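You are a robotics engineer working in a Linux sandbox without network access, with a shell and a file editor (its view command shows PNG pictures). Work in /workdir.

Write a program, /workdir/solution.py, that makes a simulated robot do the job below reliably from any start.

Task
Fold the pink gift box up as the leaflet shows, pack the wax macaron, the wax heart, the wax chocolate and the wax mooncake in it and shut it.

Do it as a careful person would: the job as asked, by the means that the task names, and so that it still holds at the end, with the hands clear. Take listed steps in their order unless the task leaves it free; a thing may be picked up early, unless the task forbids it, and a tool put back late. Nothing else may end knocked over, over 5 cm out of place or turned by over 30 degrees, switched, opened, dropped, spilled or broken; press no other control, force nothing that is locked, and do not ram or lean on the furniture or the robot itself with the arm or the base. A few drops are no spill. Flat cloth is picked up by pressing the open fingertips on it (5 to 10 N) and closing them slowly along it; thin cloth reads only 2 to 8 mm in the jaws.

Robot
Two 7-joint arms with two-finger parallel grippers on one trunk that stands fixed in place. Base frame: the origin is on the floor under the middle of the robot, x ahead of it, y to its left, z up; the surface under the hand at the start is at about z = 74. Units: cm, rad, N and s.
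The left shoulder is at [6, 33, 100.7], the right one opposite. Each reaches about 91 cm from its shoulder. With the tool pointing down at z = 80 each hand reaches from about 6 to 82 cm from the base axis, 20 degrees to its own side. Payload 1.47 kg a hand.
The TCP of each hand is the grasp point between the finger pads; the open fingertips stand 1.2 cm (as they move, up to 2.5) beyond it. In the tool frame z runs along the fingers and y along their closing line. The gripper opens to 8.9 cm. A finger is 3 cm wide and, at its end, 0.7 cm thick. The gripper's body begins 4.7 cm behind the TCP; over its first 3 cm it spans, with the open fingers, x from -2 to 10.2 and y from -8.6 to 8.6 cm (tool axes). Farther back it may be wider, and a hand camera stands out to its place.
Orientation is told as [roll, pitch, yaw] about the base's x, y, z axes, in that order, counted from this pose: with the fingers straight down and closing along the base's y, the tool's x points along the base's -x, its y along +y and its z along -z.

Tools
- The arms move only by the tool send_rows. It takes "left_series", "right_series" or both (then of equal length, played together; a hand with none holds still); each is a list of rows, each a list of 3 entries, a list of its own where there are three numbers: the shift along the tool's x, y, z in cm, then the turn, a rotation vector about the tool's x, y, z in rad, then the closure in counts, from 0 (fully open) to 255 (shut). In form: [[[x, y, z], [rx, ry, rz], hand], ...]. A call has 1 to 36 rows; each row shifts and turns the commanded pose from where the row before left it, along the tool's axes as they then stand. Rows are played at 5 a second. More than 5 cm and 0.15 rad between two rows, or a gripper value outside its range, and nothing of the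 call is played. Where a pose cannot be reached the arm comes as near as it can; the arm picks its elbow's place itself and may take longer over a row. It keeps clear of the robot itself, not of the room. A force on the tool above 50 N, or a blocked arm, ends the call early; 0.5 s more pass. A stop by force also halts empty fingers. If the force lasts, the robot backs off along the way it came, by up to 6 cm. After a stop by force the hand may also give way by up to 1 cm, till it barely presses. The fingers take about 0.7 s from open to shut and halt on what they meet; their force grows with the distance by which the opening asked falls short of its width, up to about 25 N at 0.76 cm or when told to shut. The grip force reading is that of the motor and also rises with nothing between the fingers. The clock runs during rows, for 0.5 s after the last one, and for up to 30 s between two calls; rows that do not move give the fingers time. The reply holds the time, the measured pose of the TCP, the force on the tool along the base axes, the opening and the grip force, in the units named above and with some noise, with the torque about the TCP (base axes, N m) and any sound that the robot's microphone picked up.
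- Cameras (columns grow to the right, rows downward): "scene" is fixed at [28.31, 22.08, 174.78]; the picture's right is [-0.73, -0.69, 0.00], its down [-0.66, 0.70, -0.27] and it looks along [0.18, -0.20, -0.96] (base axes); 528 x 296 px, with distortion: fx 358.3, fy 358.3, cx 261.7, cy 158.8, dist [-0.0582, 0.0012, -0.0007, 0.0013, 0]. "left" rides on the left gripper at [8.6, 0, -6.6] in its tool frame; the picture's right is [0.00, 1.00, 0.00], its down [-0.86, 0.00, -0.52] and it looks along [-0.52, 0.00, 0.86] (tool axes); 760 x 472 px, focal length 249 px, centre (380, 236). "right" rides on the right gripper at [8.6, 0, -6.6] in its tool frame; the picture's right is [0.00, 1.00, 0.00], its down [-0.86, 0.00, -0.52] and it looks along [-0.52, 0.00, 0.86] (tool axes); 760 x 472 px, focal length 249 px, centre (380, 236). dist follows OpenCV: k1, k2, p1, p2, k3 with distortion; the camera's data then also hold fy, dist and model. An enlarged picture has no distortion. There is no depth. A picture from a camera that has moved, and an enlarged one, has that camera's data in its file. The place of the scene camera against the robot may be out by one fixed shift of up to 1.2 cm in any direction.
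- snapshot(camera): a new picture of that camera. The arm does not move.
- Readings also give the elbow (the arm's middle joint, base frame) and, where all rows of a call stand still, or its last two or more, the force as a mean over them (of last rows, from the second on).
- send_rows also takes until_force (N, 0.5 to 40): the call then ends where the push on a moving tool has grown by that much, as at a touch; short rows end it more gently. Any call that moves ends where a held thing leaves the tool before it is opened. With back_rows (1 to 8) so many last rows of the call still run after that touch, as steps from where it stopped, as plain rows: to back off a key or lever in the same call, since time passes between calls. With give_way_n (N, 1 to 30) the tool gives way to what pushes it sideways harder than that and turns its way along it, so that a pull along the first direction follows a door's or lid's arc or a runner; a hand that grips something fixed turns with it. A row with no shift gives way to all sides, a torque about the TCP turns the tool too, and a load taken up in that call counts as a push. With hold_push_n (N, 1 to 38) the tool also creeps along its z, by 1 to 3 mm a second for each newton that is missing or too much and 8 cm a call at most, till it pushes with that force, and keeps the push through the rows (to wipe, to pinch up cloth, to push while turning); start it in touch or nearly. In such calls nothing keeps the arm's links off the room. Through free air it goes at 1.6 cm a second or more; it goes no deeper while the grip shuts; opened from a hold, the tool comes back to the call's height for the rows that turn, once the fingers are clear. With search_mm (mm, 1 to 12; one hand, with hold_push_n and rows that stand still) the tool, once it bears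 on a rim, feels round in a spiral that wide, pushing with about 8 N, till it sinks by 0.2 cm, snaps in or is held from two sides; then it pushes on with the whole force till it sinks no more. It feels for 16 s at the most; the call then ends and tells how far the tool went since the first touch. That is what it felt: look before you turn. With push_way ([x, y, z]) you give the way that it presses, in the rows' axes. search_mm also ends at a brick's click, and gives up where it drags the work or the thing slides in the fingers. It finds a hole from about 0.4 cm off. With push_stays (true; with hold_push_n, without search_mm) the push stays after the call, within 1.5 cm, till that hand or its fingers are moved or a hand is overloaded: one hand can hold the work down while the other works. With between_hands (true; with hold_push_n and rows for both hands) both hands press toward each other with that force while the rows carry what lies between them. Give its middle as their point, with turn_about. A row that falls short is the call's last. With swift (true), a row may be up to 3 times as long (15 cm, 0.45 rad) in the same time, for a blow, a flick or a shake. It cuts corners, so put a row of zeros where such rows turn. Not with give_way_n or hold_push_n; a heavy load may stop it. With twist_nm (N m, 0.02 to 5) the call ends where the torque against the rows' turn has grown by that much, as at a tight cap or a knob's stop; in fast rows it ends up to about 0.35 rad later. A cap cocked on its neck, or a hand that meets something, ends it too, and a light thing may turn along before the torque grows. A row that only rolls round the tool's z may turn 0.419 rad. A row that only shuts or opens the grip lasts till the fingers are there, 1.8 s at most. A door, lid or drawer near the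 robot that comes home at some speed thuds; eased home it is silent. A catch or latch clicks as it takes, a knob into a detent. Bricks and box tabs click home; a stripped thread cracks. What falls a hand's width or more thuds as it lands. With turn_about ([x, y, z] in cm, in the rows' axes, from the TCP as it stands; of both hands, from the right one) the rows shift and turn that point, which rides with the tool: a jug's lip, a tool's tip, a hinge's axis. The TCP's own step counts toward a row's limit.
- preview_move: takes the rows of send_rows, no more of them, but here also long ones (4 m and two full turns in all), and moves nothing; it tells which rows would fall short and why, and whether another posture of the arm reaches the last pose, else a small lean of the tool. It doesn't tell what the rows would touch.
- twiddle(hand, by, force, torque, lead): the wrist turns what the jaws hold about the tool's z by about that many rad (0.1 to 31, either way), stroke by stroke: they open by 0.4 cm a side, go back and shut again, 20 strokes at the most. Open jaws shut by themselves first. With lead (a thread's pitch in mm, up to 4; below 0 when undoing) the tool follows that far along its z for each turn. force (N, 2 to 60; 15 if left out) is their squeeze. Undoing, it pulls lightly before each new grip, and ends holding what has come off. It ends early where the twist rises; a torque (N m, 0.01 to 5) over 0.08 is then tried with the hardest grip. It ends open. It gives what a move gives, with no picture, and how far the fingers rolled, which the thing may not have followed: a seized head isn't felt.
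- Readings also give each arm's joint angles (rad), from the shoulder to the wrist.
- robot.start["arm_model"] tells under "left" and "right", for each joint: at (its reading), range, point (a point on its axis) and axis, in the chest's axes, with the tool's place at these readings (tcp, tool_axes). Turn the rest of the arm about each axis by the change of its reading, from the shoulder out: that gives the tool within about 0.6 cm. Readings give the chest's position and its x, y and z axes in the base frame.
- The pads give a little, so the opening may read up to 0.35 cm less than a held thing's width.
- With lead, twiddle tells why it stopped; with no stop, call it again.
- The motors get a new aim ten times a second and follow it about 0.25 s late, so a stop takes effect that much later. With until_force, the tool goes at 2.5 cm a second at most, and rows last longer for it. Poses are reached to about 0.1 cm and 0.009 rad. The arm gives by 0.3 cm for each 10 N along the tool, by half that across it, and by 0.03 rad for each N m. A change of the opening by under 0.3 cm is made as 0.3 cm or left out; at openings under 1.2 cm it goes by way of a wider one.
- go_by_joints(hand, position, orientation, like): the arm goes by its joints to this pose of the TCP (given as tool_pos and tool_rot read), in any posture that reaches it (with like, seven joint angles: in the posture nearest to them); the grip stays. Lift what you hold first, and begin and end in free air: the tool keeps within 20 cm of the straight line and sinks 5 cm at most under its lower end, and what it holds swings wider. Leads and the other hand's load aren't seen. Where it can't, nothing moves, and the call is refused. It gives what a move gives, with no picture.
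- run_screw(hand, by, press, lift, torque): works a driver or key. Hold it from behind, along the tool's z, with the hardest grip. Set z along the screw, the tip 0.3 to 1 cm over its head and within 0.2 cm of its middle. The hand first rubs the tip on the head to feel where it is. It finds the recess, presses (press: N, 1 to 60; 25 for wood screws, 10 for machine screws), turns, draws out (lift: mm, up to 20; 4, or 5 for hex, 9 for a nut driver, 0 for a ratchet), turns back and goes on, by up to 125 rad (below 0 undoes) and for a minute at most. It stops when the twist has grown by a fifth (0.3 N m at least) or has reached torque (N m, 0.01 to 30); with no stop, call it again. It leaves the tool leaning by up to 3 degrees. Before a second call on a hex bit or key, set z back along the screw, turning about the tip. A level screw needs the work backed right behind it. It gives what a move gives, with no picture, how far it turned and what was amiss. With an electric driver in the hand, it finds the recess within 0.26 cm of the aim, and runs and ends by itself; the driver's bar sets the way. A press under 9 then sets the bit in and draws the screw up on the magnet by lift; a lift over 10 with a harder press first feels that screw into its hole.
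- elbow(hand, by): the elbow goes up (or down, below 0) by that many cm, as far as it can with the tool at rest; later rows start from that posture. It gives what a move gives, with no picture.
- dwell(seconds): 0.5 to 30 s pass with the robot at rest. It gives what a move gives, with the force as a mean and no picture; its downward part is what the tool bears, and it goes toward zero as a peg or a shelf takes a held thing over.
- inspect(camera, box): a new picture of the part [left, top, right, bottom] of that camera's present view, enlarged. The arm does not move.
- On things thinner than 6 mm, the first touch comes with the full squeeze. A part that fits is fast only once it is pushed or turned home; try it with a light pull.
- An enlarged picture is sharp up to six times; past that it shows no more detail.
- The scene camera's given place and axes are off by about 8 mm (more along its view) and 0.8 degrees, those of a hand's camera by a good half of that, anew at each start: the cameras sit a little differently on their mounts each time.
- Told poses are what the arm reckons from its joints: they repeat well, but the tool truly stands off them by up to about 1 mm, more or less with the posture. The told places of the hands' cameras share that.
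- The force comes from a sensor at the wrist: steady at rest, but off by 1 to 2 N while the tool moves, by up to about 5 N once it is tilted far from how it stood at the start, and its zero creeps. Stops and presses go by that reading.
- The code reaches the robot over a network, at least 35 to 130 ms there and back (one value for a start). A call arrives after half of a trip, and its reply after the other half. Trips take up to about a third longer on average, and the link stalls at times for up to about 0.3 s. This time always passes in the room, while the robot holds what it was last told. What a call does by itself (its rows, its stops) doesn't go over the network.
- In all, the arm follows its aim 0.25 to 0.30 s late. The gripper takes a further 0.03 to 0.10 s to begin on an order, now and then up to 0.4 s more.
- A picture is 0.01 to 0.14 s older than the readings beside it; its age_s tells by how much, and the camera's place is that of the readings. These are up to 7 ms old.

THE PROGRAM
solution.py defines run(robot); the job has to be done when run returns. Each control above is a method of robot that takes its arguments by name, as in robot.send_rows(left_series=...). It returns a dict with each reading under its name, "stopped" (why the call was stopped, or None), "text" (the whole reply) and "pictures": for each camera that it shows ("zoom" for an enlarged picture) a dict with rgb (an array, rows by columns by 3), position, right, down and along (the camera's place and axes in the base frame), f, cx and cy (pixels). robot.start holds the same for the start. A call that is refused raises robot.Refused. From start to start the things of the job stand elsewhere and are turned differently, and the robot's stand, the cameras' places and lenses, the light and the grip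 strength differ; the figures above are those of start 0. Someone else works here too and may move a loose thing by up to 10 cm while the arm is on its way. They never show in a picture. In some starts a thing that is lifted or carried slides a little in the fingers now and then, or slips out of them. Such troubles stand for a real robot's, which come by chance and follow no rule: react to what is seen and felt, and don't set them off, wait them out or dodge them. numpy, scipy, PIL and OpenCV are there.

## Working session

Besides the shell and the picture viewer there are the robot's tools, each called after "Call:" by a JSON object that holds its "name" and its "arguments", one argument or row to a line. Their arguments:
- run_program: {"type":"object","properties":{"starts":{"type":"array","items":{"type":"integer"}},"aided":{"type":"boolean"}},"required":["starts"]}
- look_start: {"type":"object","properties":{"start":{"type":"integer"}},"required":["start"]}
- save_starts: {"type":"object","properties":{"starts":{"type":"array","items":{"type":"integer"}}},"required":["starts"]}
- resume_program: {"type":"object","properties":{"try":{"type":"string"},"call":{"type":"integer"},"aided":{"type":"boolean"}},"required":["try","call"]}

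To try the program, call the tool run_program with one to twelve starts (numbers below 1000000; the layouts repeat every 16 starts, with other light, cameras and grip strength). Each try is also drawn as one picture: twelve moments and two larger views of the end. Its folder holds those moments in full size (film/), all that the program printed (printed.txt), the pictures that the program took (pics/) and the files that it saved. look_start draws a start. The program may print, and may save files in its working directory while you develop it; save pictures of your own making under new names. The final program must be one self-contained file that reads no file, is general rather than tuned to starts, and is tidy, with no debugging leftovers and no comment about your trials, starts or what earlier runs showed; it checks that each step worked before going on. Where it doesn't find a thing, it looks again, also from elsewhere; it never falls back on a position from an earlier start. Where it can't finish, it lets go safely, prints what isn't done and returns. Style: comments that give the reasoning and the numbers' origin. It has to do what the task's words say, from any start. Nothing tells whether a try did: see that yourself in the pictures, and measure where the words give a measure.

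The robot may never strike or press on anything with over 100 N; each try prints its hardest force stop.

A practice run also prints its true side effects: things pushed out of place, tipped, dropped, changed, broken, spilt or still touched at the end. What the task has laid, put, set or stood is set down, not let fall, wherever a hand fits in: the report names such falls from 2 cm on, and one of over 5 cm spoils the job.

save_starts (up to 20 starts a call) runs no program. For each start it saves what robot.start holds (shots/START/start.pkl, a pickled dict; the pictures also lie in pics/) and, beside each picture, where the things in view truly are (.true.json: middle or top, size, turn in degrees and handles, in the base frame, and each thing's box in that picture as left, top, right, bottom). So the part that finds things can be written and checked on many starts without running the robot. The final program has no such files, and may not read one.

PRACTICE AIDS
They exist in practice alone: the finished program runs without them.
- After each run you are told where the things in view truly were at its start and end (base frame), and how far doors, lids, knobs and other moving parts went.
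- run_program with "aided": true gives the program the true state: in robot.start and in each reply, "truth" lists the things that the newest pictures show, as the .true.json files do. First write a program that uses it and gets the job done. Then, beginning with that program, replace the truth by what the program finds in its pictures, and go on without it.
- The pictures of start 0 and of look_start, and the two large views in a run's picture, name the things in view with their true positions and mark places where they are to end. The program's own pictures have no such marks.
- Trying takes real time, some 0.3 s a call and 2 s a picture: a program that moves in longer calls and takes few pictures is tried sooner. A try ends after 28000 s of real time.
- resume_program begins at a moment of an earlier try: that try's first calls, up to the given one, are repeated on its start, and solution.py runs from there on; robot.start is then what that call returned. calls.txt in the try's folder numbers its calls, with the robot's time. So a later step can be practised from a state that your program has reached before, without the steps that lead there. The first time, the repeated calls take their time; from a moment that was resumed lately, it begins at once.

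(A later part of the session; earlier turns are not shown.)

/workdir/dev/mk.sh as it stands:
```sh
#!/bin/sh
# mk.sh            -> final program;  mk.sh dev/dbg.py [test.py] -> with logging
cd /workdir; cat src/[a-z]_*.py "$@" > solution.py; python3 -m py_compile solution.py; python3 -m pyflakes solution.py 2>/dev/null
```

```bash
cd /workdir && cat src/f_bench.py dev/dbg.py
```

```text
# ---------------------------------------------------------------------------- looking, carrying

# Views of the whole table: TCP x, y, z, the camera's heading and the lean, for the left hand.
# The first of a pair shows the near edge and the blank, the second the table's two ends.
SURVEYS = (((46, 19, 98, 180, 10), (54, 24, 100, -90, 0)),
           ((44, 30, 104, 140, 0), (60, 17, 102, -50, 0)))
LEANS = (0, 12, -12, 24, -24, 34, -34)  # a leaning hand reaches farther


def gripper_outline(width):
    """The gripper's lowest corners, from the middle of its fingertips along the tool's axes."""
    half, tcp = width / 2, -beyond(width)
    knuckle = 5.1 + 0.39 * width
    rings = [((-1.55, 0, 1.55), (half + 0.3,), 0), ((-0.75, 0.75), (half + 1.25,), -1),
             ((-1.5, 1.5), (half + 2.5,), tcp - 2.5), ((-1.5, 1.5), (knuckle,), tcp - 4),
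             ((-2, 3.7), (0, 2.5, 5.1), tcp - 4.7), ((7, 9, 10.8), (0, 2.2), tcp - 6),
             ((-5.7,), (0, 1.5), tcp - 7.5), ((-5, 5), (3.5,), -WRIST), ((0,), (6,), -WRIST)]
    return np.array([(x, s * y, z) for xs, ys, z in rings for x in xs for y in ys for s in (-1, 1)])


class Grasp:
    """A way to take a sweet and to carry it: the camera's heading at both ends, and a lean."""

    def __init__(self, sweet, pick, put, lean):
        self.pick, self.put = pick, put
        # The lean is about the closing line, so both pads come equally low: to 0.35 cm.
        self.leant = aim(vec(sin(lean), 0, -cos(lean)), X)
        self.low = 0.35 + 1.55 * abs(sin(lean))
        self.aim_at(sweet)

    def aim_at(self, sweet):
        if sweet.name == "chocolate":  # square to its sides
            self.pick += (sweet.yaw - self.pick + 45) % 90 - 45
        self.place = sweet.middle(self.pick)
        self.width = sweet.width(self.pick + 90)
        self.opening = self.width + 1.8

    def pose(self, place, lift, share, width):
        """With the sweet's foot that high over a place, and that share of the turn made."""
        axes = turn(Z, self.pick + share * (self.put - self.pick)) @ self.leant
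        return vec(*place, TABLE + self.low + lift) - axes[:, 2] * beyond(self.width), axes, width


class Bench(Rig):
    """What is known of the table and the sweets, and the means to move things about on it."""

    def __init__(self, robot):
        super().__init__(robot)
        self.table, self.sweets = None, {}

    def overview(self, views):
        """Pictures from both hands, in mirrored poses (x, y, z, camera's heading, lean)."""
        pictures = []
        for x, y, z, camera, lean in views:
            for hand in self.hands:
                way = level(hand.side * camera)
                hand.rise(20)
                hand.swing((vec(x, hand.side * y, z), aim(way * sin(lean) - Z * cos(lean), way), 0.0))
            pictures += [self.picture(hand) for hand in self.hands]
        return pictures

    def survey(self):
        """Find the blank and the sweets, and map the table; look again for what is missing."""
        pictures, cameras = [], [hand.camera for hand in self.hands]
        for views in SURVEYS:
            pictures += self.overview(views)
            self.box = Box(55, 0, 180)
            self.box.search(pictures, 20, 48)
            self.box.fit(pictures, reach=1.5)
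            self.box.fit(pictures, cameras=cameras)
            support = self.box.fit(pictures, cameras=cameras, reach=0.4)
            self.note_sweets(pictures)
            if support > 0.6 and len(self.sweets) == len(SIZES):
                self.table = Table(pictures, self.box, self.sweets.values())
                return
        missing = [name for name in SIZES if name not in self.sweets] or ["blank"]
        raise Trouble("not found: " + ", ".join(missing))

    def note_sweets(self, pictures):
        """Keep up with the sweets that these pictures show, and tell which they are."""
        seen = {name: sweet for name in SIZES if (sweet := find_sweet(name, pictures))}
        self.sweets.update(seen)
        return seen

    def seek(self, name):
        for views in SURVEYS:
            if name in self.note_sweets(self.overview(views)):
                return
        raise Trouble(f"the {name} is nowhere to be seen")

    def look(self, hands, scans=()):
        """Fit the box to new pictures; each scan names creases and the angles to try for them."""
        pictures, box = [self.picture(hand) for hand in hands], self.box
        believed, results = dict(box.state), []
        for lost in (False, True):
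            box.state.update(believed)
            if lost:
                box.search(pictures, 12, 24)
            box.fit(pictures, reach=1.5 if lost else 0.9)
            for creases, options in scans:
                box.scan(pictures, creases, options)
            support = box.fit(pictures, [name for creases, _ in scans for name in creases], reach=0.6)
            results.append((support, dict(box.state)))
            if support > 0.45:
                break
        support, best = max(results, key=lambda result: result[0])
        box.state.update(best if support > 0.25 else believed)
        if support <= 0.25:
            raise Trouble("the box is not to be made out")
        self.note_sweets(pictures)
        return pictures

    def stand_by(self, scans=()):
        """Hold both hands well over the box, cameras outward, and look at it with both."""
        self.left.travel(vec(2, -8, 15), leaning(0, 0, -Y))
        self.right.rise(22 if self.box["back wall"] > 15 else 12)
        self.right.travel(vec(2, 14, 22 if self.box["back wall"] > 15 else 15), leaning(0, 0, Y))
        return self.look(self.hands, scans)

    def step_aside(self, hand):
        place = vec(42, 30 * hand.side, TABLE + 26)
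        if norm(hand.pose[0] - place) > 1:
            hand.rise(20)
            hand.swing((place, aim(-Z, X), 0.0))

    def other(self, hand):
        return self.left if hand is self.right else self.right

    def calibrate(self):
        """Find how the cameras sit, from close views of the flat blank in two headings each."""
        pictures = self.stand_by()
        self.left.travel(vec(7, -8, 12), leaning(0, 0, -X))
        self.right.travel(vec(7, 12, 12), leaning(0, 0, -X))
        pictures += self.look(self.hands)
        for reach in (0.6, 0.3):
            self.box.fit(pictures, cameras=[hand.camera for hand in self.hands], reach=reach)

    # ------------------------------------------------------------------------ sliding the box

    def slide(self, goal):
        """Push the box along the table with two fingertips on its base.

        The pads grip the card three times as well as the table does, so 10 N are enough.
        """
        hand = min(self.hands, key=lambda h: max(h.stretch(self.box.origin), h.stretch(goal.origin))
                   + 4 * h.side)
        self.step_aside(self.other(hand))
        # Off the middle toward the lid, so that the finger in front clears the front wall.
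        point = vec(np.clip(hand.stretch(self.box.origin) - REACH + 2, 0, 4), 2.5, 0)
        hand.travel(point + 12 * Z, leaning(0, 0, -X), OPEN)
        self.look([hand])
        hand.to(point + 1.5 * Z, leaning(0, 0, -X))
        hand.tare()
        if not hand.to(point - 0.5 * Z, step=0.25, until_force=3):
            raise Trouble("the fingers did not meet the base")
        pressed = hand.goal - 0.45 * Z
        hand.to(pressed)
        self.box.state.update({key: goal[key] for key in ("x", "y", "yaw")})
        hand.to(pressed, leaning(0, 0, -X), step=1)
        hand.by((pressed - hand.tip) * [1, 1, 0])  # make up for what the arm gave
        hand.rise(12)

    def swept(self, goal, outline):
        """Cells that the outline passes over as the box slides to the goal."""
        start, mask = self.box, 0
        for share in np.linspace(0, 1, 9):
            between = Box(*(start.origin + share * (goal.origin - start.origin))[:2],
                          start["yaw"] + share * wrap(goal["yaw"] - start["yaw"]))
            mask = mask | self.table.covered(between.to_world(outline))
        return mask > 0

    def settle(self, goal, barred):
        """Take every sweet out of the barred cells and out of the box's way, then slide it."""
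        for _ in range(10):
            off = self.box.origin - goal.origin
            placed = abs(off[0]) < 0.7 and abs(off[1]) < 1.2 and abs(wrap(self.box["yaw"] - 180)) < 4
            card = self.box.from_world(self.box.points(BLANK.panel, BLANK.point + BLANK.outward))
            keep_clear = barred if placed else barred | self.swept(goal, card)
            in_way = [sweet for sweet in self.sweets.values()
                      if self.table.read(keep_clear, sweet.outline).any()]
            if in_way:
                self.carry(in_way[0].name, barred=keep_clear)
            elif not placed:
                self.slide(goal)
            else:
                return
            self.stand_by()
        raise Trouble("the box could not be brought to a clear place")

    # ------------------------------------------------------------------------ carrying sweets

    def surroundings(self, sweet):
        return self.table.heights(self.box, [s for s in self.sweets.values() if s.name != sweet.name])

    def free_spot(self, hand, sweet, barred):
        """The nearest place outside the barred cells with room for the fingers all round."""
        table, heights = self.table, self.surroundings(sweet)

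        def lack(taken, wanted):
            return np.maximum(wanted - distance_transform_edt(~taken) * table.CELL, 0)

        cost = np.linalg.norm(table.points - sweet.centre, axis=2)
        cost += 100 * (lack(barred, 3.3) + lack(~table.on_top, 3) + lack(heights > 0.1, 3.3))
        cost += 4 * lack(heights > 1, 5.6) + 2 * lack(heights > 6, 9)
        cost += 10 * np.maximum(np.linalg.norm(table.points - hand.shoulder[:2], axis=2) - REACH, 0)
        cost += 5 * np.maximum(abs(table.points[..., 1]) - 38, 0)  # the room's wall is near there
        return table.points[np.unravel_index(cost.argmin(), cost.shape)]

    def route(self, hand, start, end, heights):
        """Places and lifts for a carry that stays just over what is beneath, and so falls little."""
        beneath = cv2.dilate(heights, disc(4.0))
        across = unit((end - start)[::-1] * [1, -1] + 1e-6)
        shares = np.linspace(0, 1, max(3, int(norm(end - start) / 1.5)))[:, None]
        routes = []
        for bulge in (0, -4, 4, -8, 8, -12, 12):
            places = start + shares * (end - start) + bulge * np.sin(np.pi * shares) * across
            lifts = np.pad(self.table.read(beneath, places), 1, "edge")
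            lifts = np.maximum(np.max([lifts[:-2], lifts[1:-1], lifts[2:]], 0) + 0.55, 1.0)
            cost = 0.1 * abs(bulge) + lifts.mean() + 5 * max(lifts.max() - 5, 0)
            cost += 20 * (1 - self.table.read(self.table.on_top, places - [1.5, 0]).mean())
            cost += 3 * max(max(map(hand.stretch, places)) - REACH, 0)
            routes.append((cost, places, lifts))
        return min(routes, key=lambda route: route[0])[1:]

    def plan_grasp(self, hand, sweet, spot, put):
        """The grasp with the most room for the gripper from start to end."""
        table, heights = self.table, self.surroundings(sweet)
        places, lifts = self.route(hand, sweet.centre, spot, heights)
        heights[table.points[..., 1] < min(-47, sweet.centre[1] - 8.5)] = 40  # the room's wall
        layers = [(cv2.dilate(heights, disc(0.4)), 10), (cv2.dilate(heights, disc(1.3)), 0.3)]
        tips = np.column_stack([np.vstack([sweet.centre, places, spot]), np.r_[0, lifts, 0.3]])
        shares = np.r_[0, np.linspace(0, 1, len(places)), 1]
        weights = np.r_[1, np.full(len(places), 2 / len(places)), 1]
        # The last joint turns the camera by 160 degrees at most from straight outward.
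        outward, oblong = hand.outward(sweet.centre), sweet.name == "chocolate"
        twists = wrap(sweet.yaw - outward + np.arange(0, 360, 90)) if oblong else np.arange(-160, 161, 10)
        puts = hand.outward(spot) + np.arange(-150, 151, 15) if put is None else [put]
        options = []
        for pick, put, lean in product(outward + twists[abs(twists) < 161], puts, LEANS):
            if len(puts) > 1 and abs(put - pick) > 100:
                continue
            grasp = Grasp(sweet, pick, put, lean)
            turns = np.exp(1j * np.radians(pick + shares * (put - pick)))[:, None]
            corners = np.vstack([gripper_outline(grasp.opening), -WRIST * Z]) @ grasp.leant.T
            flat = tips[:, :1] + 1j * tips[:, 1:2] + turns * (corners[:, 0] + 1j * corners[:, 1])
            over = tips[:, 2:] + grasp.low + corners[:, 2]
            cost = sum(price * weights @ np.clip(table.read(layer, np.dstack([flat.real, flat.imag]))
                                                 - over, 0, 2).sum(1) for layer, price in layers)
            stretch = abs(flat[:, -1] - complex(*hand.shoulder[:2]))
            inward = abs(flat[:, 0] - complex(*hand.shoulder[:2])) - stretch
            cost += 8 * max(stretch.max() - REACH, 0) + 0.08 * abs(lean) + 0.008 * abs(put - pick)
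            # Near the shoulder, a wrist that leans toward it would come straight and lock.
            cost += 3 * max((inward - 1.6 - 0.25 * np.maximum(stretch - 35, 0)).max(), 0)
            cost += 0.004 * abs(pick - outward) + 0.004 * abs(put - hand.outward(spot))
            if oblong:  # it only fits the box, and the fingers with it, along the front wall
                cost += 60 * abs(sin(sweet.yaw + put - pick - self.box["yaw"]))
            else:  # the narrowest way across is the one that does not twist out of the jaws
                cost += 2 * grasp.width
            options.append((cost, grasp))
        return min(options, key=lambda option: option[0])[1]

    def pick_up(self, hand, name, spot, put):
        """Grip a sweet, looking at it twice on the way down. Returns the grasp if that worked."""
        sweet = self.sweets[name]
        grasp = self.plan_grasp(hand, sweet, spot, put)
        hand.pad = np.zeros(3)
        hand.rise(12)
        hand.swing(grasp.pose(grasp.place, 12, 0, grasp.opening))
        for lift in (5, 0):
            if name not in self.note_sweets([self.picture(hand)]):
                self.seek(name)
                return None
            if norm(self.sweets[name].centre - sweet.centre) > 1.5:
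                return None  # it has been moved, so the plan no longer holds
            grasp.aim_at(self.sweets[name])
            on_card = 0.3 * (0 < self.table.read(self.surroundings(sweet), grasp.place) < 1)
            hand.go(grasp.pose(grasp.place, max(lift, 2.6), 0, grasp.opening))
        if hand.go(grasp.pose(grasp.place, on_card, 0, grasp.opening), step=0.6, until_force=5):
            if hand.tip[2] > grasp.low + 0.6:
                return None  # a finger came down on something
        if abs(hand.grip(0.0) - grasp.width) > 1.1:
            hand.grip(grasp.opening)
            return None
        return grasp

    def put_down(self, hand, name, grasp, spot):
        """Carry the gripped sweet low over the table and set it down by touch."""
        places, lifts = self.route(hand, grasp.place, spot, self.surroundings(self.sweets[name]))
        shares = np.linspace(0, 1, len(places))
        width = hand.read("width")
        self.carrier = hand
        try:
            hand.go(*[grasp.pose(*stop, 0.0) for stop in zip(places, lifts, shares)], step=1.6)
            if hand.read("width") > 2:
                width = hand.read("width")
                hand.go(grasp.pose(spot, -0.3, 1, 0.0), step=0.4, until_force=3)
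        except Trouble:
            if hand.read("width") > 2:  # still held, so the stop was not a slip
                self.lower_load()
        self.carrier = None
        hand.grip(width + 0.8)

    def lower_load(self):
        """Bring a held sweet straight down until it bears on something."""
        self.carrier.by(-Z * self.carrier.goal[2], step=0.4, until_force=3)

    def carry(self, name, barred=None, slot=None):
        """Take a sweet out of the barred cells, or lay it in a slot of the box."""
        for _ in range(7):
            sweet = self.sweets[name]
            if slot is None:
                hand = min(self.hands, key=lambda hand: hand.stretch(sweet.centre))
                spot, put = self.free_spot(hand, sweet, barred), None
            else:  # from the front, the camera away from the lid and the jaws along the wall
                hand, spot = self.left, self.box.to_world(slot)[:2]
                put = wrap(self.box["yaw"] - 90)
            self.step_aside(self.other(hand))
            grasp = self.pick_up(hand, name, spot, put)
            if grasp:
                self.put_down(hand, name, grasp, spot)
            hand.rise(9)
            if grasp:
                if slot is not None:  # from here the front wall hides nothing
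                    hand.to(vec(slot[0] / 2, 3, 13), leaning(0, 0, -Y), 0.0)
                if name not in self.note_sweets([self.picture(hand)]):
                    self.seek(name)
                if norm(self.sweets[name].centre - spot) < (1.2 if slot is not None else 2.5):
                    return
        raise Trouble(f"the {name} could not be carried to its place")


# ======================= debugging (not part of the final program)
import json as _json, sys as _sys, time as _time, pickle as _pickle, traceback as _tb
np.set_printoptions(precision=2, suppress=True, linewidth=220)
_TH = {}; _LF = open('log.txt', 'w'); _N = [0]
_MAP = {n: 'pink gift box ' + n.replace('near', 'right').replace('far', 'left').replace('wing', 'lid wing').replace('flap', 'lid flap') for n in NAMES[1:]}
def _ab(n): return ''.join(w[0] for w in n.split()) if ' ' in n else n[:3]
def _log(*a): print(*a, file=_LF, flush=True)
def _say(*a): print(*a); _log('##', *a)
def _where():
    f = _sys._getframe(2); out = []
    while f:
        if f.f_code.co_name not in ('call', 'move', 'go', 'to', 'by', 'along', '_call', '<lambda>', 'run', 'work', '_run', '<module>', '_w', '_look', 'repeat'): out.append('%s:%d' % (f.f_code.co_name, f.f_lineno))
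        if f.f_code.co_name in ('run', '_run'): break
        f = f.f_back
    return '<'.join(out[:2])
class _Proxy:
    def __init__(s, r): s.r = r; s.start = r.start; s.Refused = r.Refused; s.bench = None
    def __getattr__(s, k):
        f = getattr(s.r, k)
        def _w(**a):
            try: r = f(**a)
            except s.r.Refused as e: _say('REFUSED', k, _where(), e); raise
            _N[0] += 1; fresh = {}
            for t in r.get('truth') or []: _TH[t['name']] = t; fresh[t['name']] = t
            extra = [l[:170] for l in r['text'].split('\n') if not l.startswith(('left_', 'right_', 'clock', 'chest', 'left joints', 'right joints', 'taken', 'stops so', 'hardest')) and 'as much as was asked' not in l]
            b = s.bench
            if 'clock' in r and b:
                old = b.reading; b.reading = r; x = _TH.get('pink gift box')
                _log(_N[0], '%.0f' % r['clock'], _where(), k[:4], *['| %s %s F%s w%.2f' % (h.name[0], h.tip, h.force.round(1), h.read('width')) for h in b.hands],
                     '|', x and (x['centre'][:2], x['yaw'], x['tilt']), ' '.join('%s%d' % (_ab(n), round(fresh[m]['now'])) for n, m in _MAP.items() if m in fresh and abs(fresh[m]['now']) > 1.5), *extra)
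                b.reading = old
            else: _log(_N[0], _where(), k, a.get('camera'))
            if [l for l in extra if 'click' not in l]: print('  !', _N[0], _where(), *extra)
            return r
        return _w
_look0 = Bench.look
def _look(self, hands, scans=()):
    P = _look0(self, hands, scans); b = self.box; x = _TH.get('pink gift box'); f = _say if scans else _log
    f('look', _N[0], _where(), 's%.2f' % b.support(P), vec(b['x'], b['y'], wrap(b['yaw'] - 180)), 'err' if x else '', vec(b['x'] - x['centre'][0], b['y'] - x['centre'][1], wrap(b['yaw'] - x['yaw'])) if x else '',
      ' '.join('%s%d%s' % (_ab(n), round(b[n]), '/%d' % round(_TH[_MAP[n]]['now']) if _MAP[n] in _TH else '') for c, _ in scans for n in c))
    if scans or len(hands) == 2:
        self_state = dict(box=dict(b.state), cams=[(h.camera.grey, h.camera.mount) for h in self.hands], sweets={k: s.outline for k, s in self.sweets.items()}, n=_N[0], edge=self.table.edge, clutter=np.float16(self.table.clutter))
        _pickle.dump(self_state, open('state_%03d.pkl' % _N[0], 'wb'))
    return P
Bench.look = _look
def _wrap(cls, name, fmt):
    f0 = getattr(cls, name) if isinstance(cls, type) else globals()[name]
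    def _w(*a, **k):
        r = f0(*a, **k); fmt(r, *a, **k); return r
    setattr(cls, name, _w) if isinstance(cls, type) else globals().__setitem__(name, _w)
def _sw(self): return ' '.join('%s%s%s' % (k[:3], s.centre.round(1), (s.centre - _TH['wax ' + k]['centre'][:2]).round(1) if 'wax ' + k in _TH else '') for k, s in self.sweets.items())
_wrap(Bench, 'survey', lambda r, s: _say('survey edge', s.table.edge, vec(s.box['x'], s.box['y'], s.box['yaw']), _sw(s)))
_wrap(Bench, 'calibrate', lambda r, s: _log('cal', [h.camera.mount for h in s.hands]))
_wrap(None, 'choose_places', lambda r, s: _say('places', [(p['x'], p['y']) for p in r] and [(float(p['x']), float(p['y'])) for p in r]))
_wrap(Bench, 'plan_grasp', lambda g, s, h, sw, spot, put: _say('plan', _N[0], h.name, sw.name, sw.centre.round(1), '->', spot.round(1), 'pick %d put %d lean %d' % (g.pick, g.put, np.degrees(np.arcsin(g.leant[0, 2])))))
_wrap(Bench, 'carry', lambda r, s, *a, **k: _log('carried', _sw(s)))
_wrap(Bench, 'seek', lambda r, s, n: _say('seek', _N[0], n))
_init0 = Bench.__init__
def _init(self, robot): _init0(self, robot); robot.bench = self
Bench.__init__ = _init
def _restore(bench, st):
    bench.box.state.update(st['box']); bench.sweets = {k: Sweet(k, np.array(o)) for k, o in st['sweets'].items()}
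    for h, (g, m) in zip(bench.hands, st['cams']): h.camera.grey = np.float32(g); h.camera.mount[:] = m
    t = bench.table = Table.__new__(Table); t.points = t.CORNER + t.CELL * np.moveaxis(np.indices(t.SHAPE), 0, -1); t.edge = st['edge']; t.on_top = t.points[..., 0] > t.edge + 1; t.clutter = np.float32(st['clutter'])
_run0 = run
def run(robot):
    t = _time.time(); p = _Proxy(robot)
    try: globals().get('_test', _run0)(p)
    except Exception: _say(_tb.format_exc()[-900:])
    _say('end calls', _N[0], 'clock', p.bench.reading['clock'], 'real %.0f' % (_time.time() - t))
```

```bash
cd /workdir && cat src/g_fold.py src/h_lid.py
```

```text
# ---------------------------------------------------------------------------- folding

# A crease springs back to about 0.6 of the angle at which it has been held for 15 s (to 0.5
# without the wait), so every panel is folded well past where it is to stand.
SETTING_TIME = 15
ENDS = {"far": -1, "near": 1}


class Arc:
    """Points about a crease of the base, in the upright plane through the middle of its panel."""

    def __init__(self, crease, out, length):
        self.crease, self.out, self.length = crease, out, length

    def __call__(self, more, angle, rise=0.0):
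        """That much farther from the crease than the panel's edge is, and that much higher."""
        return self.crease + (self.length + more) * self.radial(angle) + rise * Z

    def radial(self, angle):
        return self.out * cos(angle) + Z * sin(angle)


def hold_base(hand):
    """Press the base on the table with the hand leant far away, to leave the other its room."""
    point, lean = (vec(0, -1, 1.1), -33) if hand.side > 0 else (vec(0, 2.5, 1.1), 36)
    axes = leaning(0, lean, -hand.side * Y)
    hand.travel(point + vec(0, -4 * hand.side, 11), axes)
    hand.press(point, axes, 20)


def lift_edge(bench, hand, arc, camera, push):
    """Raise a panel that lies flat, by its cut edge.

    No finger gets under 0.3 cm of card. But a pad that presses on the cut edge, toward the
    crease, carries the edge up by friction. The push is kept up by feel along the arc.
    """
    holder, out = bench.holder, arc.out
    hand.pad = out
    hand.to(arc(0.6, 0, 2.5), leaning(*5 * out[:2], camera), 4.4)
    hand.tare()
    hand.to(arc(0.6, 0, -0.15), step=0.5)
    hand.to(arc(-0.5, 0, -0.15), step=0.25)
    gripping, reached = False, 0
    for _ in range(45):
        tip = hand.tip - arc.crease
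        angle = heading((tip @ out, tip[2]))
        radial, force = arc.radial(angle), hand.force
        if (gripping and force @ radial < 1.5) or tip @ radial < arc.length - 1.5:
            break  # the edge has slid off the pad
        reached = angle
        if angle > 40:
            break
        lack = push * (1 if angle < 25 else 0.85) - force @ radial
        if gripping:
            step = min(0.5 + 0.1 * (angle > 4), arc.length * (0.07 if angle < 20 else 0.1)) * (lack < 2)
        else:  # first take the fingertip's weight off the table
            step = 0.05 * np.clip(force[2] - 2, -2, 4)
            gripping = lack < 1.2 and force[2] < 4
        shift = arc.radial(angle + 90) * step - radial * np.clip(lack / 13, -0.2, 0.4)
        # The table's friction bears 4 N of the push, and the holding hand the rest.
        borne = -out * max(0, min(push, force @ out + 3) - 4)
        bench.move({hand: [hand.at(hand.goal + shift)], holder: [holder.trimmed(borne)]})

    # Let the panel spring back, then come under its raised edge with the pad's face.
    axes = leaning(*12 * out[:2], camera)
    bench.move({hand: [hand.at(arc(0.1, 0.9 * reached, 0.1)), hand.at(arc(0.7, 0.7 * reached, 0.3)),
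                       hand.at(arc(0.7, 0, 1), axes), hand.at(arc(0.4, 0, 0.2), axes)],
                holder: [holder.trimmed()]}, step=0.7)
    touched, stride = False, min(arc.length / 4, 2.2)
    for _ in range(30):
        tip, felt = hand.tip - arc.crease, hand.force @ out
        if tip[2] > 0.55 * arc.length - 1.1 or (felt < 0.7 if touched else tip @ out < 0.7 * arc.length):
            break
        touched |= felt > 2
        inward = np.clip((0.65 * push - felt) / 15 + 0.12 * stride * touched, 0, 0.5 * stride)
        hand.by(0.28 * stride * touched * Z - inward * out)


def fold_sides(bench):
    """Leaflet step 2: both sides up."""
    box, hand = bench.box, bench.right
    hold_base(bench.left)
    for end, sign in ENDS.items():
        if box[end + " side"] > 72:
            continue
        hand.pad = np.zeros(3)
        hand.along([vec(0, 12, 12), vec(12 * sign, 3, 10)])
        bench.look([hand])
        arc = Arc(vec(7.65 * sign, 1, 0), sign * X, 3.95)
        if box[end + " side"] < 35:
            lift_edge(bench, hand, arc, Y, 10)
            hand.along([arc(0, 75, -0.8), arc(0, 90, -0.8), arc(0, 60, -0.8), arc(0.3, 35, -0.3),
                        arc(0.3, 20, 3)], step=0.8)
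        # An open finger curls under a push on its back, so the rest is done with shut ones,
        # whose middle is 0.55 cm from their back.
        arc.crease = arc.crease + 0.55 * arc.out
        hand.pad = np.zeros(3)
        hand.to(arc(0.3, 20, 3), leaning(0, 0, Y), 0.0)
        # The ears meet the flat walls at 135 degrees; the side follows the finger to about 143.
        hand.along([arc(0.2, 20)] + [arc(0, angle, -0.7) for angle in range(36, 91, 6)]
                   + [arc(-0.7, angle, 0.15 - 0.15 * cos(angle)) for angle in (100, 112, 123, 135)])
        hand.along([arc(-0.7, angle, 0.28) for angle in (142, 149, 156)], step=0.25)
        bench.wait(SETTING_TIME)
        hand.along([arc(-0.75, angle, 0.2) for angle in (140, 125, 110, 95, 85)]
                   + [arc(-0.35, 75, -0.3), arc(0.65, 60, -0.3), arc(0.65, 60, 4)])
        box[end + " side"], box[end + " back ear"], box[end + " front ear"] = 85, -10, -10


def fold_ears(bench):
    """Leaflet step 3: all four ears in, each swept round by the hand on its own side."""
    box = bench.box
    for hand, wall in ((bench.right, "back"), (bench.left, "front")):
        way = -hand.side
        due = [end for end in ENDS if box[f"{end} {wall} ear"] < 60]
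        if not due:
            continue
        hand.travel(vec(0, 13 * way, 12), leaning(0, 0, way * Y))
        hold_base(bench.other(hand))
        for end in due:
            sign = ENDS[end]

            def behind(angle, gap=0.0, height=0.65):
                """Where the shut fingers touch the ear's back, 3.6 cm from its crease."""
                along = vec(-sign * sin(angle), way * cos(angle), 0)
                back = vec(sign * cos(angle), way * sin(angle), 0)
                bulk = max(abs(back) @ [0.55, 1.55, 0], abs(back) @ [1.25, 0.75, 0])  # pad or rib
                return vec(7.65 * sign, 5.6 * way, height) + 3.6 * along + (bulk + HALF + gap) * back

            hand.to(behind(0, 2.1, 7))
            bench.look([hand])
            hand.along([behind(0, 2.1, 7), behind(0, 2.1)]
                       + [behind(angle) for angle in (*range(0, 91, 10), 100, 114, 128, 142, 156)]
                       + [behind(angle) for angle in np.linspace(156, 55, 8)]
                       + [behind(55, 0.5), behind(55, 0.5, 7), vec(0, 13 * way, 12)])
            box[f"{end} {wall} ear"] = 79
        bench.other(hand).rise(12)


def on_inner_wall(angle, reach):
    """A point on the back of the inner wall, turned that far over the upright front wall."""
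    top = min(angle, 90)
    crease = vec(0, -5.9 + 0.7 * sin(top), 4.05 + 0.7 * cos(top))
    return crease + reach * vec(0, sin(angle), cos(angle)) + HALF * vec(0, -cos(angle), sin(angle))


def fold_front(bench):
    """Leaflet steps 4 and 5: the front wall up, and rolled over the ears until its tabs click."""
    box, hand = bench.box, bench.left
    hand.travel(vec(0, -12, 12), leaning(0, 0, -Y))
    hold_base(bench.right)
    # Sides that lean out lift the ears' corners into the wall top's way, so set them upright.
    for sign in ENDS.values():
        hand.along([vec(11 * sign, -2, 8), vec(10.5 * sign, -2, 3)])
        hand.to(vec(8.45 * sign, -2, 3), step=0.5)
        hand.along([vec(10.5 * sign, -2, 3), vec(10.5 * sign, -2, 8)], step=1.5)
    hand.to(vec(0, -14, 10), leaning(0, 0, -X))
    bench.look([hand])
    arc = Arc(-5.9 * Y, -Y, 8.3)
    if box["front wall"] < 30:
        lift_edge(bench, hand, arc, -X, 6.5)
        hand.along([arc(0, angle, -1) + 0.25 * min(1, 3 - angle / 30) * Y for angle in range(38, 91, 4)])
        # The same pad starts the two upper creases, which the jaws alone could not.
        hand.to(hand.goal, width=2.8)
        hand.along([on_inner_wall(angle, 2.9) for angle in (10, 20, 30, 40, 50, 60, 45, 30, 15)]
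                   + [vec(0, -8, 7.3), vec(0, -13.5, 10.3)])
    # Now the outer finger keeps the front wall up, while the inner one rolls the rest over it.
    hand.pad = Y
    hand.to(vec(0, -11, 8.5), leaning(0, -48, -X), 5.0)
    hand.to(vec(0, -10, 6.6))
    hand.to(vec(0, -6, 6.8), step=1)
    for angle in (30, 45, 60, 75, 90, 105, 120, 135, 150, 165, 180, 184):
        point = on_inner_wall(angle, 3 - max(0, angle - 120) / 200)
        jaws = point - vec(0, -6.1, min(2.2, point[2]))
        lean, width = (48, 5.0) if angle <= 60 else (heading(jaws[1:]), norm(jaws))
        hand.to(point, leaning(0, -lean, -X), width)
    box["front wall"], box["wall top"], box["inner wall"] = 90, 45, 117
    if not 1.1 < hand.read("width") < 2.6:
        raise Trouble("the inner wall did not roll over")
    seat_tabs(bench)


def seat_tabs(bench):
    """Press the wall top down while the jaws guide the inner wall's tabs to their slots."""
    left, right = bench.hands
    left.pad = np.zeros(3)
    left.to(vec(0, -5.1, 1.9), width=2.2)
    # The jaws move to the far tab and lean away, to make room for the other hand.
    left.to(vec(-4.2, -5.15, 2), leaning(-8, 0, -X), step=1)
    left.to(vec(-4.2, -5.35, 2), width=1.6)
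    right.rise(3)
    right.along([vec(3, 4, 7), vec(6, 1, 8)])
    right.to(vec(6, -5.4, 7), leaning(9, 4, Y))
    bench.clicked = False
    right.press(vec(6, -5.4, 4.8), leaning(9, 4, Y), 20)
    for width, push in ((1.3, 22), (1.0, 22), (1.0, 32), (1.6, 32)):
        left.go(*[left.at(vec(-4.2, -6.05 + min(width, 1.3) / 2, 2), width=width)] * 3)
        right.push = push
        for _ in range(2):
            right.go(right.trimmed())
    seated = bench.clicked or right.tip[2] < 4.4
    right.by(Z * 1.5, step=0.4)
    right.rise(12)
    left.grip(3.0)
    left.rise(12)
    if not seated:
        raise Trouble("the tabs did not click into their slots")
    bench.box["wall top"] = bench.box["inner wall"] = 90
    for end in ENDS:
        bench.box[end + " side"] = bench.box[end + " front ear"] = 89


# ---------------------------------------------------------------------------- the lid

FRONT_FOOT = vec(0, -6.05, 0)  # the tray tips about this edge


def lid_frame(back_wall, lid=0.0, tip=0.0):
    """The lid crease's middle and the lid's axes (u, along it, off its inner face)."""
    crease = vec(0, 5.9, HALF) + turn(X, back_wall) @ vec(0, 3.9, 0)
    return FRONT_FOOT + turn(X, tip) @ (crease - FRONT_FOOT), turn(X, tip + back_wall + lid)


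def pinch_front(bench):
    """Hold the tray by its double front wall, which is 1 cm thick."""
    hand = bench.left
    hand.travel(vec(0, -5.5, 12), leaning(0, 0, -X), 3.0)
    bench.look([hand])
    hand.along([vec(0, -5.5, 6), vec(0, -5.5, 1.8)])
    if not 0.6 < hand.grip(0.0) < 1.4:
        raise Trouble("the front wall is not in the jaws")


def raise_back_wall(bench):
    """Leaflet step 6: the back wall up, with the lid.

    A push on the lid's far edge only bends the lid's own crease. So the tray is tipped until
    the lid stands in the air, and the other hand takes it by its faces and turns it.
    """
    left, right = bench.hands
    most = 35

    def tray(tip):
        place = FRONT_FOOT + turn(X, tip) @ (vec(0, -5.5, 1.8) - FRONT_FOOT)
        return left.at(place, turn(X, tip) @ leaning(0, 0, -X))

    def on_lid(angle, tip, along=8.8, width=None):
        crease, axes = lid_frame(angle, 0, tip)
        return right.at(crease + along * axes[:, 1], axes @ aim(-Y, -X), width)

    start = max(bench.box["back wall"], 0)
    most = max(most - start, 0)
    right.travel(vec(2, 20, 24), leaning(0, 0, -X))
    pinch_front(bench)
    right.swing(on_lid(start, most, 17, 5.0))
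    left.go(*map(tray, np.linspace(0, most, 8)))
    right.go(on_lid(start, most))
    if not 0.1 < right.grip(0.0) < 0.7:
        raise Trouble("the lid is not in the jaws")
    angles = np.linspace(start, 90, 19)
    tips = np.maximum(most - 0.78 * (angles - start), 0)
    bench.move({left: list(map(tray, tips)), right: list(map(on_lid, angles, tips))})
    bench.wait(SETTING_TIME)
    right.go(*[on_lid(angle, 0) for angle in range(85, 54, -5)])
    right.grip(4.0)
    right.go(on_lid(53, 0, 17))
    bench.box["back wall"] = 46
    left.grip(3.0)


def fold_wing(bench, sign):
    """Roll a wing up between the pads, then sweep it on and squeeze it against the lid."""
    hand, rest = bench.right, bench.box["back wall"]
    held = rest + 11  # the lid is lifted off its rest, so that it follows the hand without play

    def on_wing(angle, back_wall, along=7.6, width=None):
        crease, axes = lid_frame(back_wall)
        out = vec(sign * cos(angle), 0, sin(angle))
        fingers = -cos(10) * Y - sin(10) * out
        point = vec(7.25 * sign, 7.6, 0) + 2.3 * out - fingers * (along - 7.6)
        return hand.at(crease + axes @ point, axes @ aim(fingers, -sign * out), width)

    def astride(back_wall, inset, slant, width, along=7.6):
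        """One pad's edge under the lid, `inset` from the wing's crease; the other over it."""
        crease, axes = lid_frame(back_wall)
        across = vec(sign * sin(slant), 0, cos(slant))
        aside = vec(sign * cos(slant), 0, -sin(slant))
        point = vec(sign * (7.25 - inset), along, -HALF) + across * width / 2 + 1.4 * aside
        return hand.at(crease + axes @ point, axes @ aim(-Y, -sign * aside), width)

    def sweep(angle):
        """The upper pad on the wing's back, 2.2 cm from its crease."""
        jaws = 2.2 * level(angle) + HALF * level(angle - 90) + vec(1.7, HALF, 0)
        return astride(held, 1.7, 90 - heading(jaws), norm(jaws))

    name = "near wing" if sign > 0 else "far wing"
    if bench.box[name] < 45:
        start = max(bench.box[name], 0)
        hand.swing(on_wing(start, rest, 17, 5.5))
        hand.go(on_wing(start, rest))
        if not 0.1 < hand.grip(0.0) < 0.7:
            raise Trouble("the wing is not in the jaws")
        hand.go(*[on_wing(angle, held) for angle in np.linspace(start, 116, 15)])
        bench.wait(SETTING_TIME)
        hand.go(*[on_wing(angle, held) for angle in (100, 90, 80, 70)], on_wing(70, rest + 3))
        hand.grip(3.0)
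        hand.go(on_wing(70, rest + 3, 15))
        hand.go(astride(rest - 8, 1.7, 50, 7.0, 15.5))
    else:
        hand.swing(astride(rest - 8, 1.7, 50, 7.0, 17))
    hand.go(astride(rest - 8, 1.7, 50, 7.0), astride(held, 1.7, 50, 7.0))
    for angles in ((55, 70, 85, 85), (100, 115, 130, 130)):
        hand.go(*map(sweep, angles), step=0.7)
    hand.go(astride(held, 2.2, 0, 2.1), astride(held, 3.7, 0, 2.1), step=0.5)
    hand.go(*[astride(held, 3.7, 0, width) for width in (1.6, 1.25, 1.25)])  # to 165 degrees
    bench.wait(SETTING_TIME)
    hand.go(astride(held, 3.5, 0, 2.0), astride(held, 3, 0, 3.0), astride(held, 2.5, 0, 4.5),
            astride(rest - 3, 2.5, 0, 6.0), astride(rest - 3, 2.5, 0, 6.0, 16))
    bench.box[name] = 97


def fold_flap(bench):
    """Crease the flap only part of the way: its spring against the front wall keeps the lid shut."""
    hand, rest = bench.right, bench.box["back wall"]
    low, top, start = rest - 7, 70, max(bench.box["flap"], 0)

    def on_flap(angle, back_wall, along=0.55, width=None):
        crease, axes = lid_frame(back_wall)
        flap = axes @ turn(X, angle)
        return hand.at(crease + 10.85 * axes[:, 1] + along * flap[:, 1], flap @ aim(-Y, -X), width)

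    hand.swing(on_flap(start, rest, 6, 6.0))
    hand.go(on_flap(start, rest))
    if not 0.1 < hand.grip(0.0) < 0.7:
        raise Trouble("the flap is not in the jaws")
    hand.go(*map(on_flap, np.linspace(start, top, 11), np.linspace(rest, low, 11)))
    bench.wait(SETTING_TIME)
    hand.go(*[on_flap(angle, low + 2) for angle in (60, 52, 44)])
    hand.grip(4.0)
    hand.go(on_flap(44, low + 2, 8))
    bench.box["flap"], bench.box["back wall"] = 38, rest - 5


def fold_lid_edges(bench):
    """Leaflet step 7: the lid's two wings and its flap in."""
    bench.right.travel(vec(2, 22, 24), leaning(0, 0, -X))
    pinch_front(bench)
    bench.left.by(-0.5 * Z)  # about 8 N on the table, against the other hand's twisting
    for end in ("near", "far"):
        if bench.box[end + " wing"] < 86:
            fold_wing(bench, ENDS[end])
    if bench.box["flap"] < 25:
        fold_flap(bench)
    bench.left.by(0.5 * Z)
    bench.left.grip(3.0)


def shut_lid(bench):
    """Leaflet step 8: the lid down, with its flap tucked inside the front wall."""
    left, right = bench.hands
    box, behind = bench.box, leaning(0, 35, -X)

    def on_lid(back_wall, lid, along, gap):
        crease, axes = lid_frame(back_wall, lid)
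        return crease + axes @ vec(-1, along, -HALF - gap)

    left.travel(vec(1, -10, 12), leaning(0, -20, -Y))
    left.press(vec(1, -6.3, 4.1), leaning(0, -20, -Y), 15)
    right.rise(22)
    right.travel(vec(-1, 28, 18), behind)
    # The fingers' back raises the lid by its end, and then their tip brings it over.
    right.along([vec(-1, 24, 6)]
                + [on_lid(angle, 0, 10.85, 0) + vec(0, 0.2, -1) for angle in range(25, 91, 5)]
                + [on_lid(90, angle, 9.5 - angle / 16, 0.4) for angle in range(10, 51, 4)])
    # Opened, one finger lies on the lid and the other behind the back wall. So this hand
    # alone keeps the lid down and bears the push on the flap, and the other is free.
    right.pad = -Y
    right.go(*[right.at(on_lid(90, 50, along, -0.12), width=width)
               for along, width in ((5, 0.0), (4, 0.0), (4, 1.5), (4, 3.0), (4, 4.4), (4, 4.4))])
    bench.holder = None
    left.along([left.goal + vec(0, -0.3, 1.2), vec(1, -11, 7)])
    right.along([on_lid(90, angle, 3.9, -0.12) - shove * Y
                 for angle, shove in ((55, 0), (60, 0), (65, 0.2), (67, 0.4))])
    box["x"], box["y"] = box.to_world(-0.45 * Y)[:2]  # the box now bears on the rear finger
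    wanted = right.goal

    def step(edge, lean=0):
        """Move the thin edge of the left fingers, while the right ones are kept where wanted."""
        axes = leaning(0, -lean, -Y)
        hold = right.goal + np.clip(wanted - right.tip, -0.3, 0.3) * [0, 0.8, 0.8]
        bench.move({left: [left.at(edge + 1.55 * axes[:, 0], axes)], right: [right.at(hold)]})

    step(vec(1, -8.85, 5.8))
    hinge = on_lid(90, 66, 10.85, -HALF) * [0, 1, 1] + vec(1, 0.05, 0)
    for angle in (15, 28, 40, 52, 62, 72, 80):
        edge = hinge - 3.15 * vec(0, cos(angle), sin(angle)) - 1.6 * Z
        edge[2] = max(edge[2], 4.55)  # just over the wall top
        step(edge)
    # The flap's tip is now inside the wall. Lower it in, while the finger leans out of the way.
    for lean in (5, 9, 13, 16, 18):
        wanted = wanted + vec(0, -0.04, -0.17)
        step(edge - 0.008 * lean * Y, lean)
        step(edge - 0.008 * lean * Y, lean)
    left.by(vec(0, -3, 0.5))
    for _ in range(5):
        wanted[2] = max(wanted[2] - 0.25, 4.0)
        step(vec(1, -8, 5.5), 18)
    right.by(vec(0, 1.5, 3))
    box["back wall"], box["lid"], box["flap"] = 87, 93, 86
    # Gripping and pushing have tilted the wall top a little; press it level again.
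    right.rise(12)
    bench.step_aside(right)
    left.to(vec(0, -5.6, 8), leaning(0, 0, -X))
    bench.look([left])
    left.press(vec(0, -5.6, 4.2), leaning(0, 0, -X), 28)
    left.by(Z * 1.5, step=0.4)
```

```bash
cd /workdir && cat src/i_job.py
```

```text
# ---------------------------------------------------------------------------- the job

# The floor plan of the flat blank with the fingers that work round it.
FOLDING_ROOM = np.array([(u, v, 0) for u, v in mirrored(
    [(3, -17.8), (8.3, -15.3), (12.6, -10.8), (14.6, -4), (14.6, 5), (12.6, 10), (11.3, 20), (6.4, 24.8)])])
# Two rows that keep 0.6 cm or more from where the wings and the flap come down.
SLOTS = {"macaron": vec(-3.2, 2.7, 0), "heart": vec(3.2, 2.7, 0),
         "chocolate": vec(-3.0, -2.0, 0), "mooncake": vec(3.2, -1.9, 0)}


def choose_places(bench):
    """Where the box is to stand for the sides, for the front wall and for the lid."""
    table, options = bench.table, []
    for x, y in product(np.arange(44, 56, 0.25), (1.5, 0, -2, -4)):
        place, inset = Box(x, y, 180), x - table.edge
        # The near side is lifted from the table or from beyond its edge, but not from the
        # edge itself; and the base's middle has to be well on the table.
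        cost = 20 * max(5 - inset, 0) + 20 * max(min(inset - 9.6, 14.2 - inset), 0)
        cost += 10 * max(bench.right.stretch(place.to_world(vec(-15, 1, 0))) - REACH, 0)
        room = table.covered(place.to_world(np.vstack([FOLDING_ROOM, [(-17.5, -6, 0), (-17.5, 8, 0)]])))
        cost += 0.3 * np.sum(room * (table.clutter > 1.5))
        cost += 3 * sum(table.read(room, sweet.outline).any() for sweet in bench.sweets.values())
        cost += (y < 0) + (inset < 9) + 0.03 * abs(x - 50)
        options.append((cost, x, y))
    _, x, y = min(options)
    firm = max(x, table.edge + 9.3)  # the whole tray on the table, to bear the press on its wall
    # Farther to the right, the arm that reaches round the lid would come near the room's wall.
    return Box(x, y, 180), Box(firm, y, 180), Box(firm, max(y, 1), 180)


def lid_room(bench, place):
    """Where no sweet may lie once the lid is up, since the left hand then packs them all."""
    points = bench.table.points
    u, v = np.moveaxis((points - place.origin[:2]) @ place.axes[:2, :2], -1, 0)
    beyond_reach = np.linalg.norm(points - bench.left.shoulder[:2], axis=2) > REACH + 4.5
    return (v > 0) | ((abs(u) < 14.6) & (v > -7.8)) | ((abs(u) < 1.2) & (v > -16)) | beyond_reach


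def each(creases, top):
    """Scans of single creases over all the angles at which they may stand."""
    return [((crease,), [(angle,) for angle in range(-10, top, 8)]) for crease in creases]


def pack(bench):
    for name, slot in SLOTS.items():
        if not is_packed(bench, name):
            bench.carry(name, slot=slot)


def is_packed(bench, name):
    """Within the wings and the flap, as last seen."""
    sweet = bench.sweets[name]
    u, v, _ = bench.box.from_world(vec(*sweet.centre, TABLE))
    return abs(u) < 4.6 and -2.9 < v < 4.0


def repeat(bench, action, scans, done, prepare=None):
    """Do a step until the pictures show that it has worked."""
    for _ in range(4):
        if prepare:
            prepare()
        try:
            action(bench)
            worked = True
        except Trouble as trouble:
            print("Trying again, since", trouble)
            let_go(bench)
            worked = False
        bench.stand_by(scans)
        if worked and done():
            return
    raise Trouble("it did not work in four tries")


def let_go(bench):
    """Set down what is carried, loosen the jaws and draw both hands back along their fingers."""
    if bench.carrier and bench.carrier.read("width") > 2:
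        bench.lower_load()
    bench.holder = bench.carrier = None
    for hand in bench.hands:
        if hand.read("width") > 0.1:
            hand.grip(min(hand.read("width") + 1.5, OPEN))
    for hand in bench.hands:
        if hand.goal[2] < 16:
            hand.by(-6 * hand.pose[1][:, 2] @ bench.box.axes, step=1.5)


def work(bench, steps):
    """Do the whole job, taking each step off the list once it is done."""
    bench.survey()
    box, table = bench.box, bench.table
    first, second, last = choose_places(bench)

    def clear_for_folding(place):
        return lambda: bench.settle(place, table.covered(place.to_world(FOLDING_ROOM)) > 0)

    def at_least(creases, angle):
        return lambda: min(box[crease] for crease in creases) > angle

    clear_for_folding(first)()
    bench.calibrate()
    sides = [end + " side" for end in ENDS]
    repeat(bench, fold_sides, each(sides, 100), at_least(sides, 72), clear_for_folding(first))
    steps.pop(0)

    ears = [f"{end} {wall} ear" for end in ENDS for wall in ("back", "front")]
    repeat(bench, fold_ears, each(sides + ears, 100), at_least(ears, 60), clear_for_folding(second))
    steps.pop(0)

    front = ("front wall", "wall top", "inner wall")
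    states = ([(angle, 0, 0) for angle in range(0, 31, 6)] + [(angle, 18, 2) for angle in range(36, 70, 6)]
              + [(angle, 35, 60) for angle in range(40, 80, 6)] + [(80, 70, 90), (90, 90, 90), (90, 90, 90)])
    repeat(bench, fold_front, [(front, states)], at_least(front[:1], 82), clear_for_folding(second))
    steps.pop(0)

    bench.settle(last, lid_room(bench, last))
    repeat(bench, raise_back_wall, each(["back wall"], 70), at_least(["back wall"], 33))
    steps.pop(0)

    wings = [end + " wing" for end in ENDS]
    repeat(bench, fold_lid_edges, each(["back wall"], 70) + each(wings + ["flap"], 120),
           lambda: at_least(wings, 86)() and box["flap"] > 25)
    steps.pop(0)

    repeat(bench, pack, (), lambda: all(is_packed(bench, name) for name in SLOTS))
    steps.pop(0)

    lid = ("back wall", "lid", "flap")
    states = [(np.interp(angle, [0, 40, 93], [42, 60, 87]), angle, np.interp(angle, [0, 60, 93], [38, 50, 86]))
              for angle in (*range(0, 91, 6), 93, 93)]
    repeat(bench, shut_lid, [(lid, states)], lambda: abs(box["back wall"] + box["lid"] - 180) < 6)
    steps.pop(0)


def run(robot):
    bench = Bench(robot)
    steps = ["fold the sides up", "fold the ears in", "roll the front wall over", "raise the back wall",
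             "fold the wings and the flap in", "pack the sweets", "shut the lid"]
    try:
        work(bench, steps)
        print("The box is folded, packed and shut.")
    except Trouble as trouble:
        print(f"Stopped, since {trouble}. Not done: {'; '.join(steps)}.")
        with suppress(Trouble):
            let_go(bench)
    for hand in bench.hands:
        with suppress(Trouble):
            bench.step_aside(hand)
```

```bash
cd /workdir && sh dev/mk.sh dev/dbg.py && wc -l solution.py
```

```text
(no output)
```

Call:
{"name": "run_program", "arguments": {
  "starts": [2],
  "aided": true
}}

```text
start 2: the program ran to its end; ended at 38 s after 26 calls; force stops 0; side effects: none; picture: runs/064_start2/film.png
truly, at the start (base frame, cm): pink gift box middle [48.9, -6.1, 74.1], turned 177.0 degrees; wax macaron middle [53.3, 21.7, 75.0], turned -23.0 degrees; pink gift box inside top [48.9, -6.3, 74.3], turned 177.0 degrees; wax heart middle [69.8, 13.6, 74.9], turned -86.0 degrees; wax chocolate middle [51.3, -37.0, 74.8], turned 177.0 degrees; wax mooncake middle [69.6, -29.9, 74.9], turned -21.0 degrees; core pin middle [47.0, 30.5, 77.3], turned -90.0 degrees; pink gift box inner wall middle [49.5, 6.3, 74.1], turned to 0.0 degrees (shut 90.0, open 0.0); pink gift box right lid wing middle [39.5, -21.1, 74.1], turned to 0.0 degrees (shut 90.0, open 0.0); pink gift box wall top middle [49.4, 4.1, 74.1], turned to -0.0 degrees (shut 90.0, open 0.0); pink gift box right front ear middle [39.7, 2.4, 74.1], turned to -0.0 degrees (shut 90.0, open 0.0); pink gift box lid middle [48.1, -21.3, 74.1], turned to -0.0 degrees (shut 90.0, open 0.0); pink gift box front wall middle [49.3, 1.8, 74.1], turned to -0.0 degrees (shut 90.0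, open 0.0); core pin middle [47.0, 34.5, 77.3], turned -90.0 degrees; pink gift box lid flap middle [47.7, -28.2, 74.1], turned to 0.0 degrees (shut 90.0, open 0.0); pink gift box right back ear middle [38.9, -13.4, 74.1], turned to 0.0 degrees (shut 90.0, open 0.0)
truly, at the end (base frame, cm): pink gift box middle [51.7, -1.8, 74.1], turned 178.0 degrees; wax macaron middle [53.3, 21.7, 75.0], turned -23.0 degrees; pink gift box inside top [51.7, -2.0, 74.3], turned 178.0 degrees; wax heart middle [69.8, 13.6, 74.9], turned -86.0 degrees; wax chocolate middle [51.3, -37.0, 74.8], turned 177.0 degrees; wax mooncake middle [69.6, -29.9, 74.9], turned -21.0 degrees; core pin middle [47.0, 30.5, 77.3], turned -90.0 degrees; core pin middle [47.0, 34.5, 77.3], turned -90.0 degrees; core pin middle [47.0, 38.5, 77.3], turned -90.0 degrees; core pin middle [47.0, 42.5, 77.3], turned -90.0 degrees; pin block middle [47.0, 36.5, 75.0], turned -90.0 degrees; pink gift box lid flap middle [51.1, -23.9, 74.2], turned to 0.0 degrees (shut 90.0, open 0.0); pink gift box right lid wing middle [42.6, -17.0, 74.2], turned to 0.1 degrees (shut 90.0, open 0.0); brass thumb nut middle [57.0, 32.5, 74.8], turned -90.0 degrees; pink gift box lid middle [51.2, -17.0, 74.2], turned to -0.1 degrees (shut 90.0, open 0.0); brass thumb nut middle [57.0, 40.0, 74.8], turned -90.0 degrees
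truly, parts that move: pink gift box inner wall turns from 90 (shut) to 0 (open) degrees: 0 at the start, 0 to 0 on the way, -0 at the end; pink gift box right lid wing turns from 90 (shut) to 0 (open) degrees: 0 at the start, 0 to 0.1 on the way, 0.1 at the end; pink gift box wall top turns from 90 (shut) to 0 (open) degrees: -0 at the start, -0 to -0 on the way, -0 at the end; pink gift box right front ear turns from 90 (shut) to 0 (open) degrees: -0 at the start, -0 to -0 on the way, 0 at the end; pink gift box lid turns from 90 (shut) to 0 (open) degrees: -0 at the start, -0.1 to -0 on the way, -0.1 at the end; pink gift box front wall turns from 90 (shut) to 0 (open) degrees: -0 at the start, -0 to -0 on the way, 0 at the end; pink gift box lid flap turns from 90 (shut) to 0 (open) degrees: 0 at the start, 0 to 0 on the way, 0 at the end; pink gift box right back ear turns from 90 (shut) to 0 (open) degrees: 0 at the start, 0 to 0.3 on the way, 0.3 at the end
survey edge 37.75 [ 48.76  -5.98 177.08] mac[53.  21.5][-0.3 -0.2] hea[70.  13.4][ 0.2 -0.2] cho[ 51.2 -37. ][-0.1  0. ] moo[ 69.4 -29.8][-0.2  0.1]
places [(52.0, 0.0), (52.0, 0.0), (52.0, 1.0)]
REFUSED go_by_joints swing:669<travel:679 it found no way there; nothing moved
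Stopped, since the robot refused a move (it found no way there; nothing moved). Not done: fold the sides up; fold the ears in; roll the front wall over; raise the back wall; fold the wings and the flap in; pack the sweets; shut the lid.
end calls 25 clock 38.3 real 33
```

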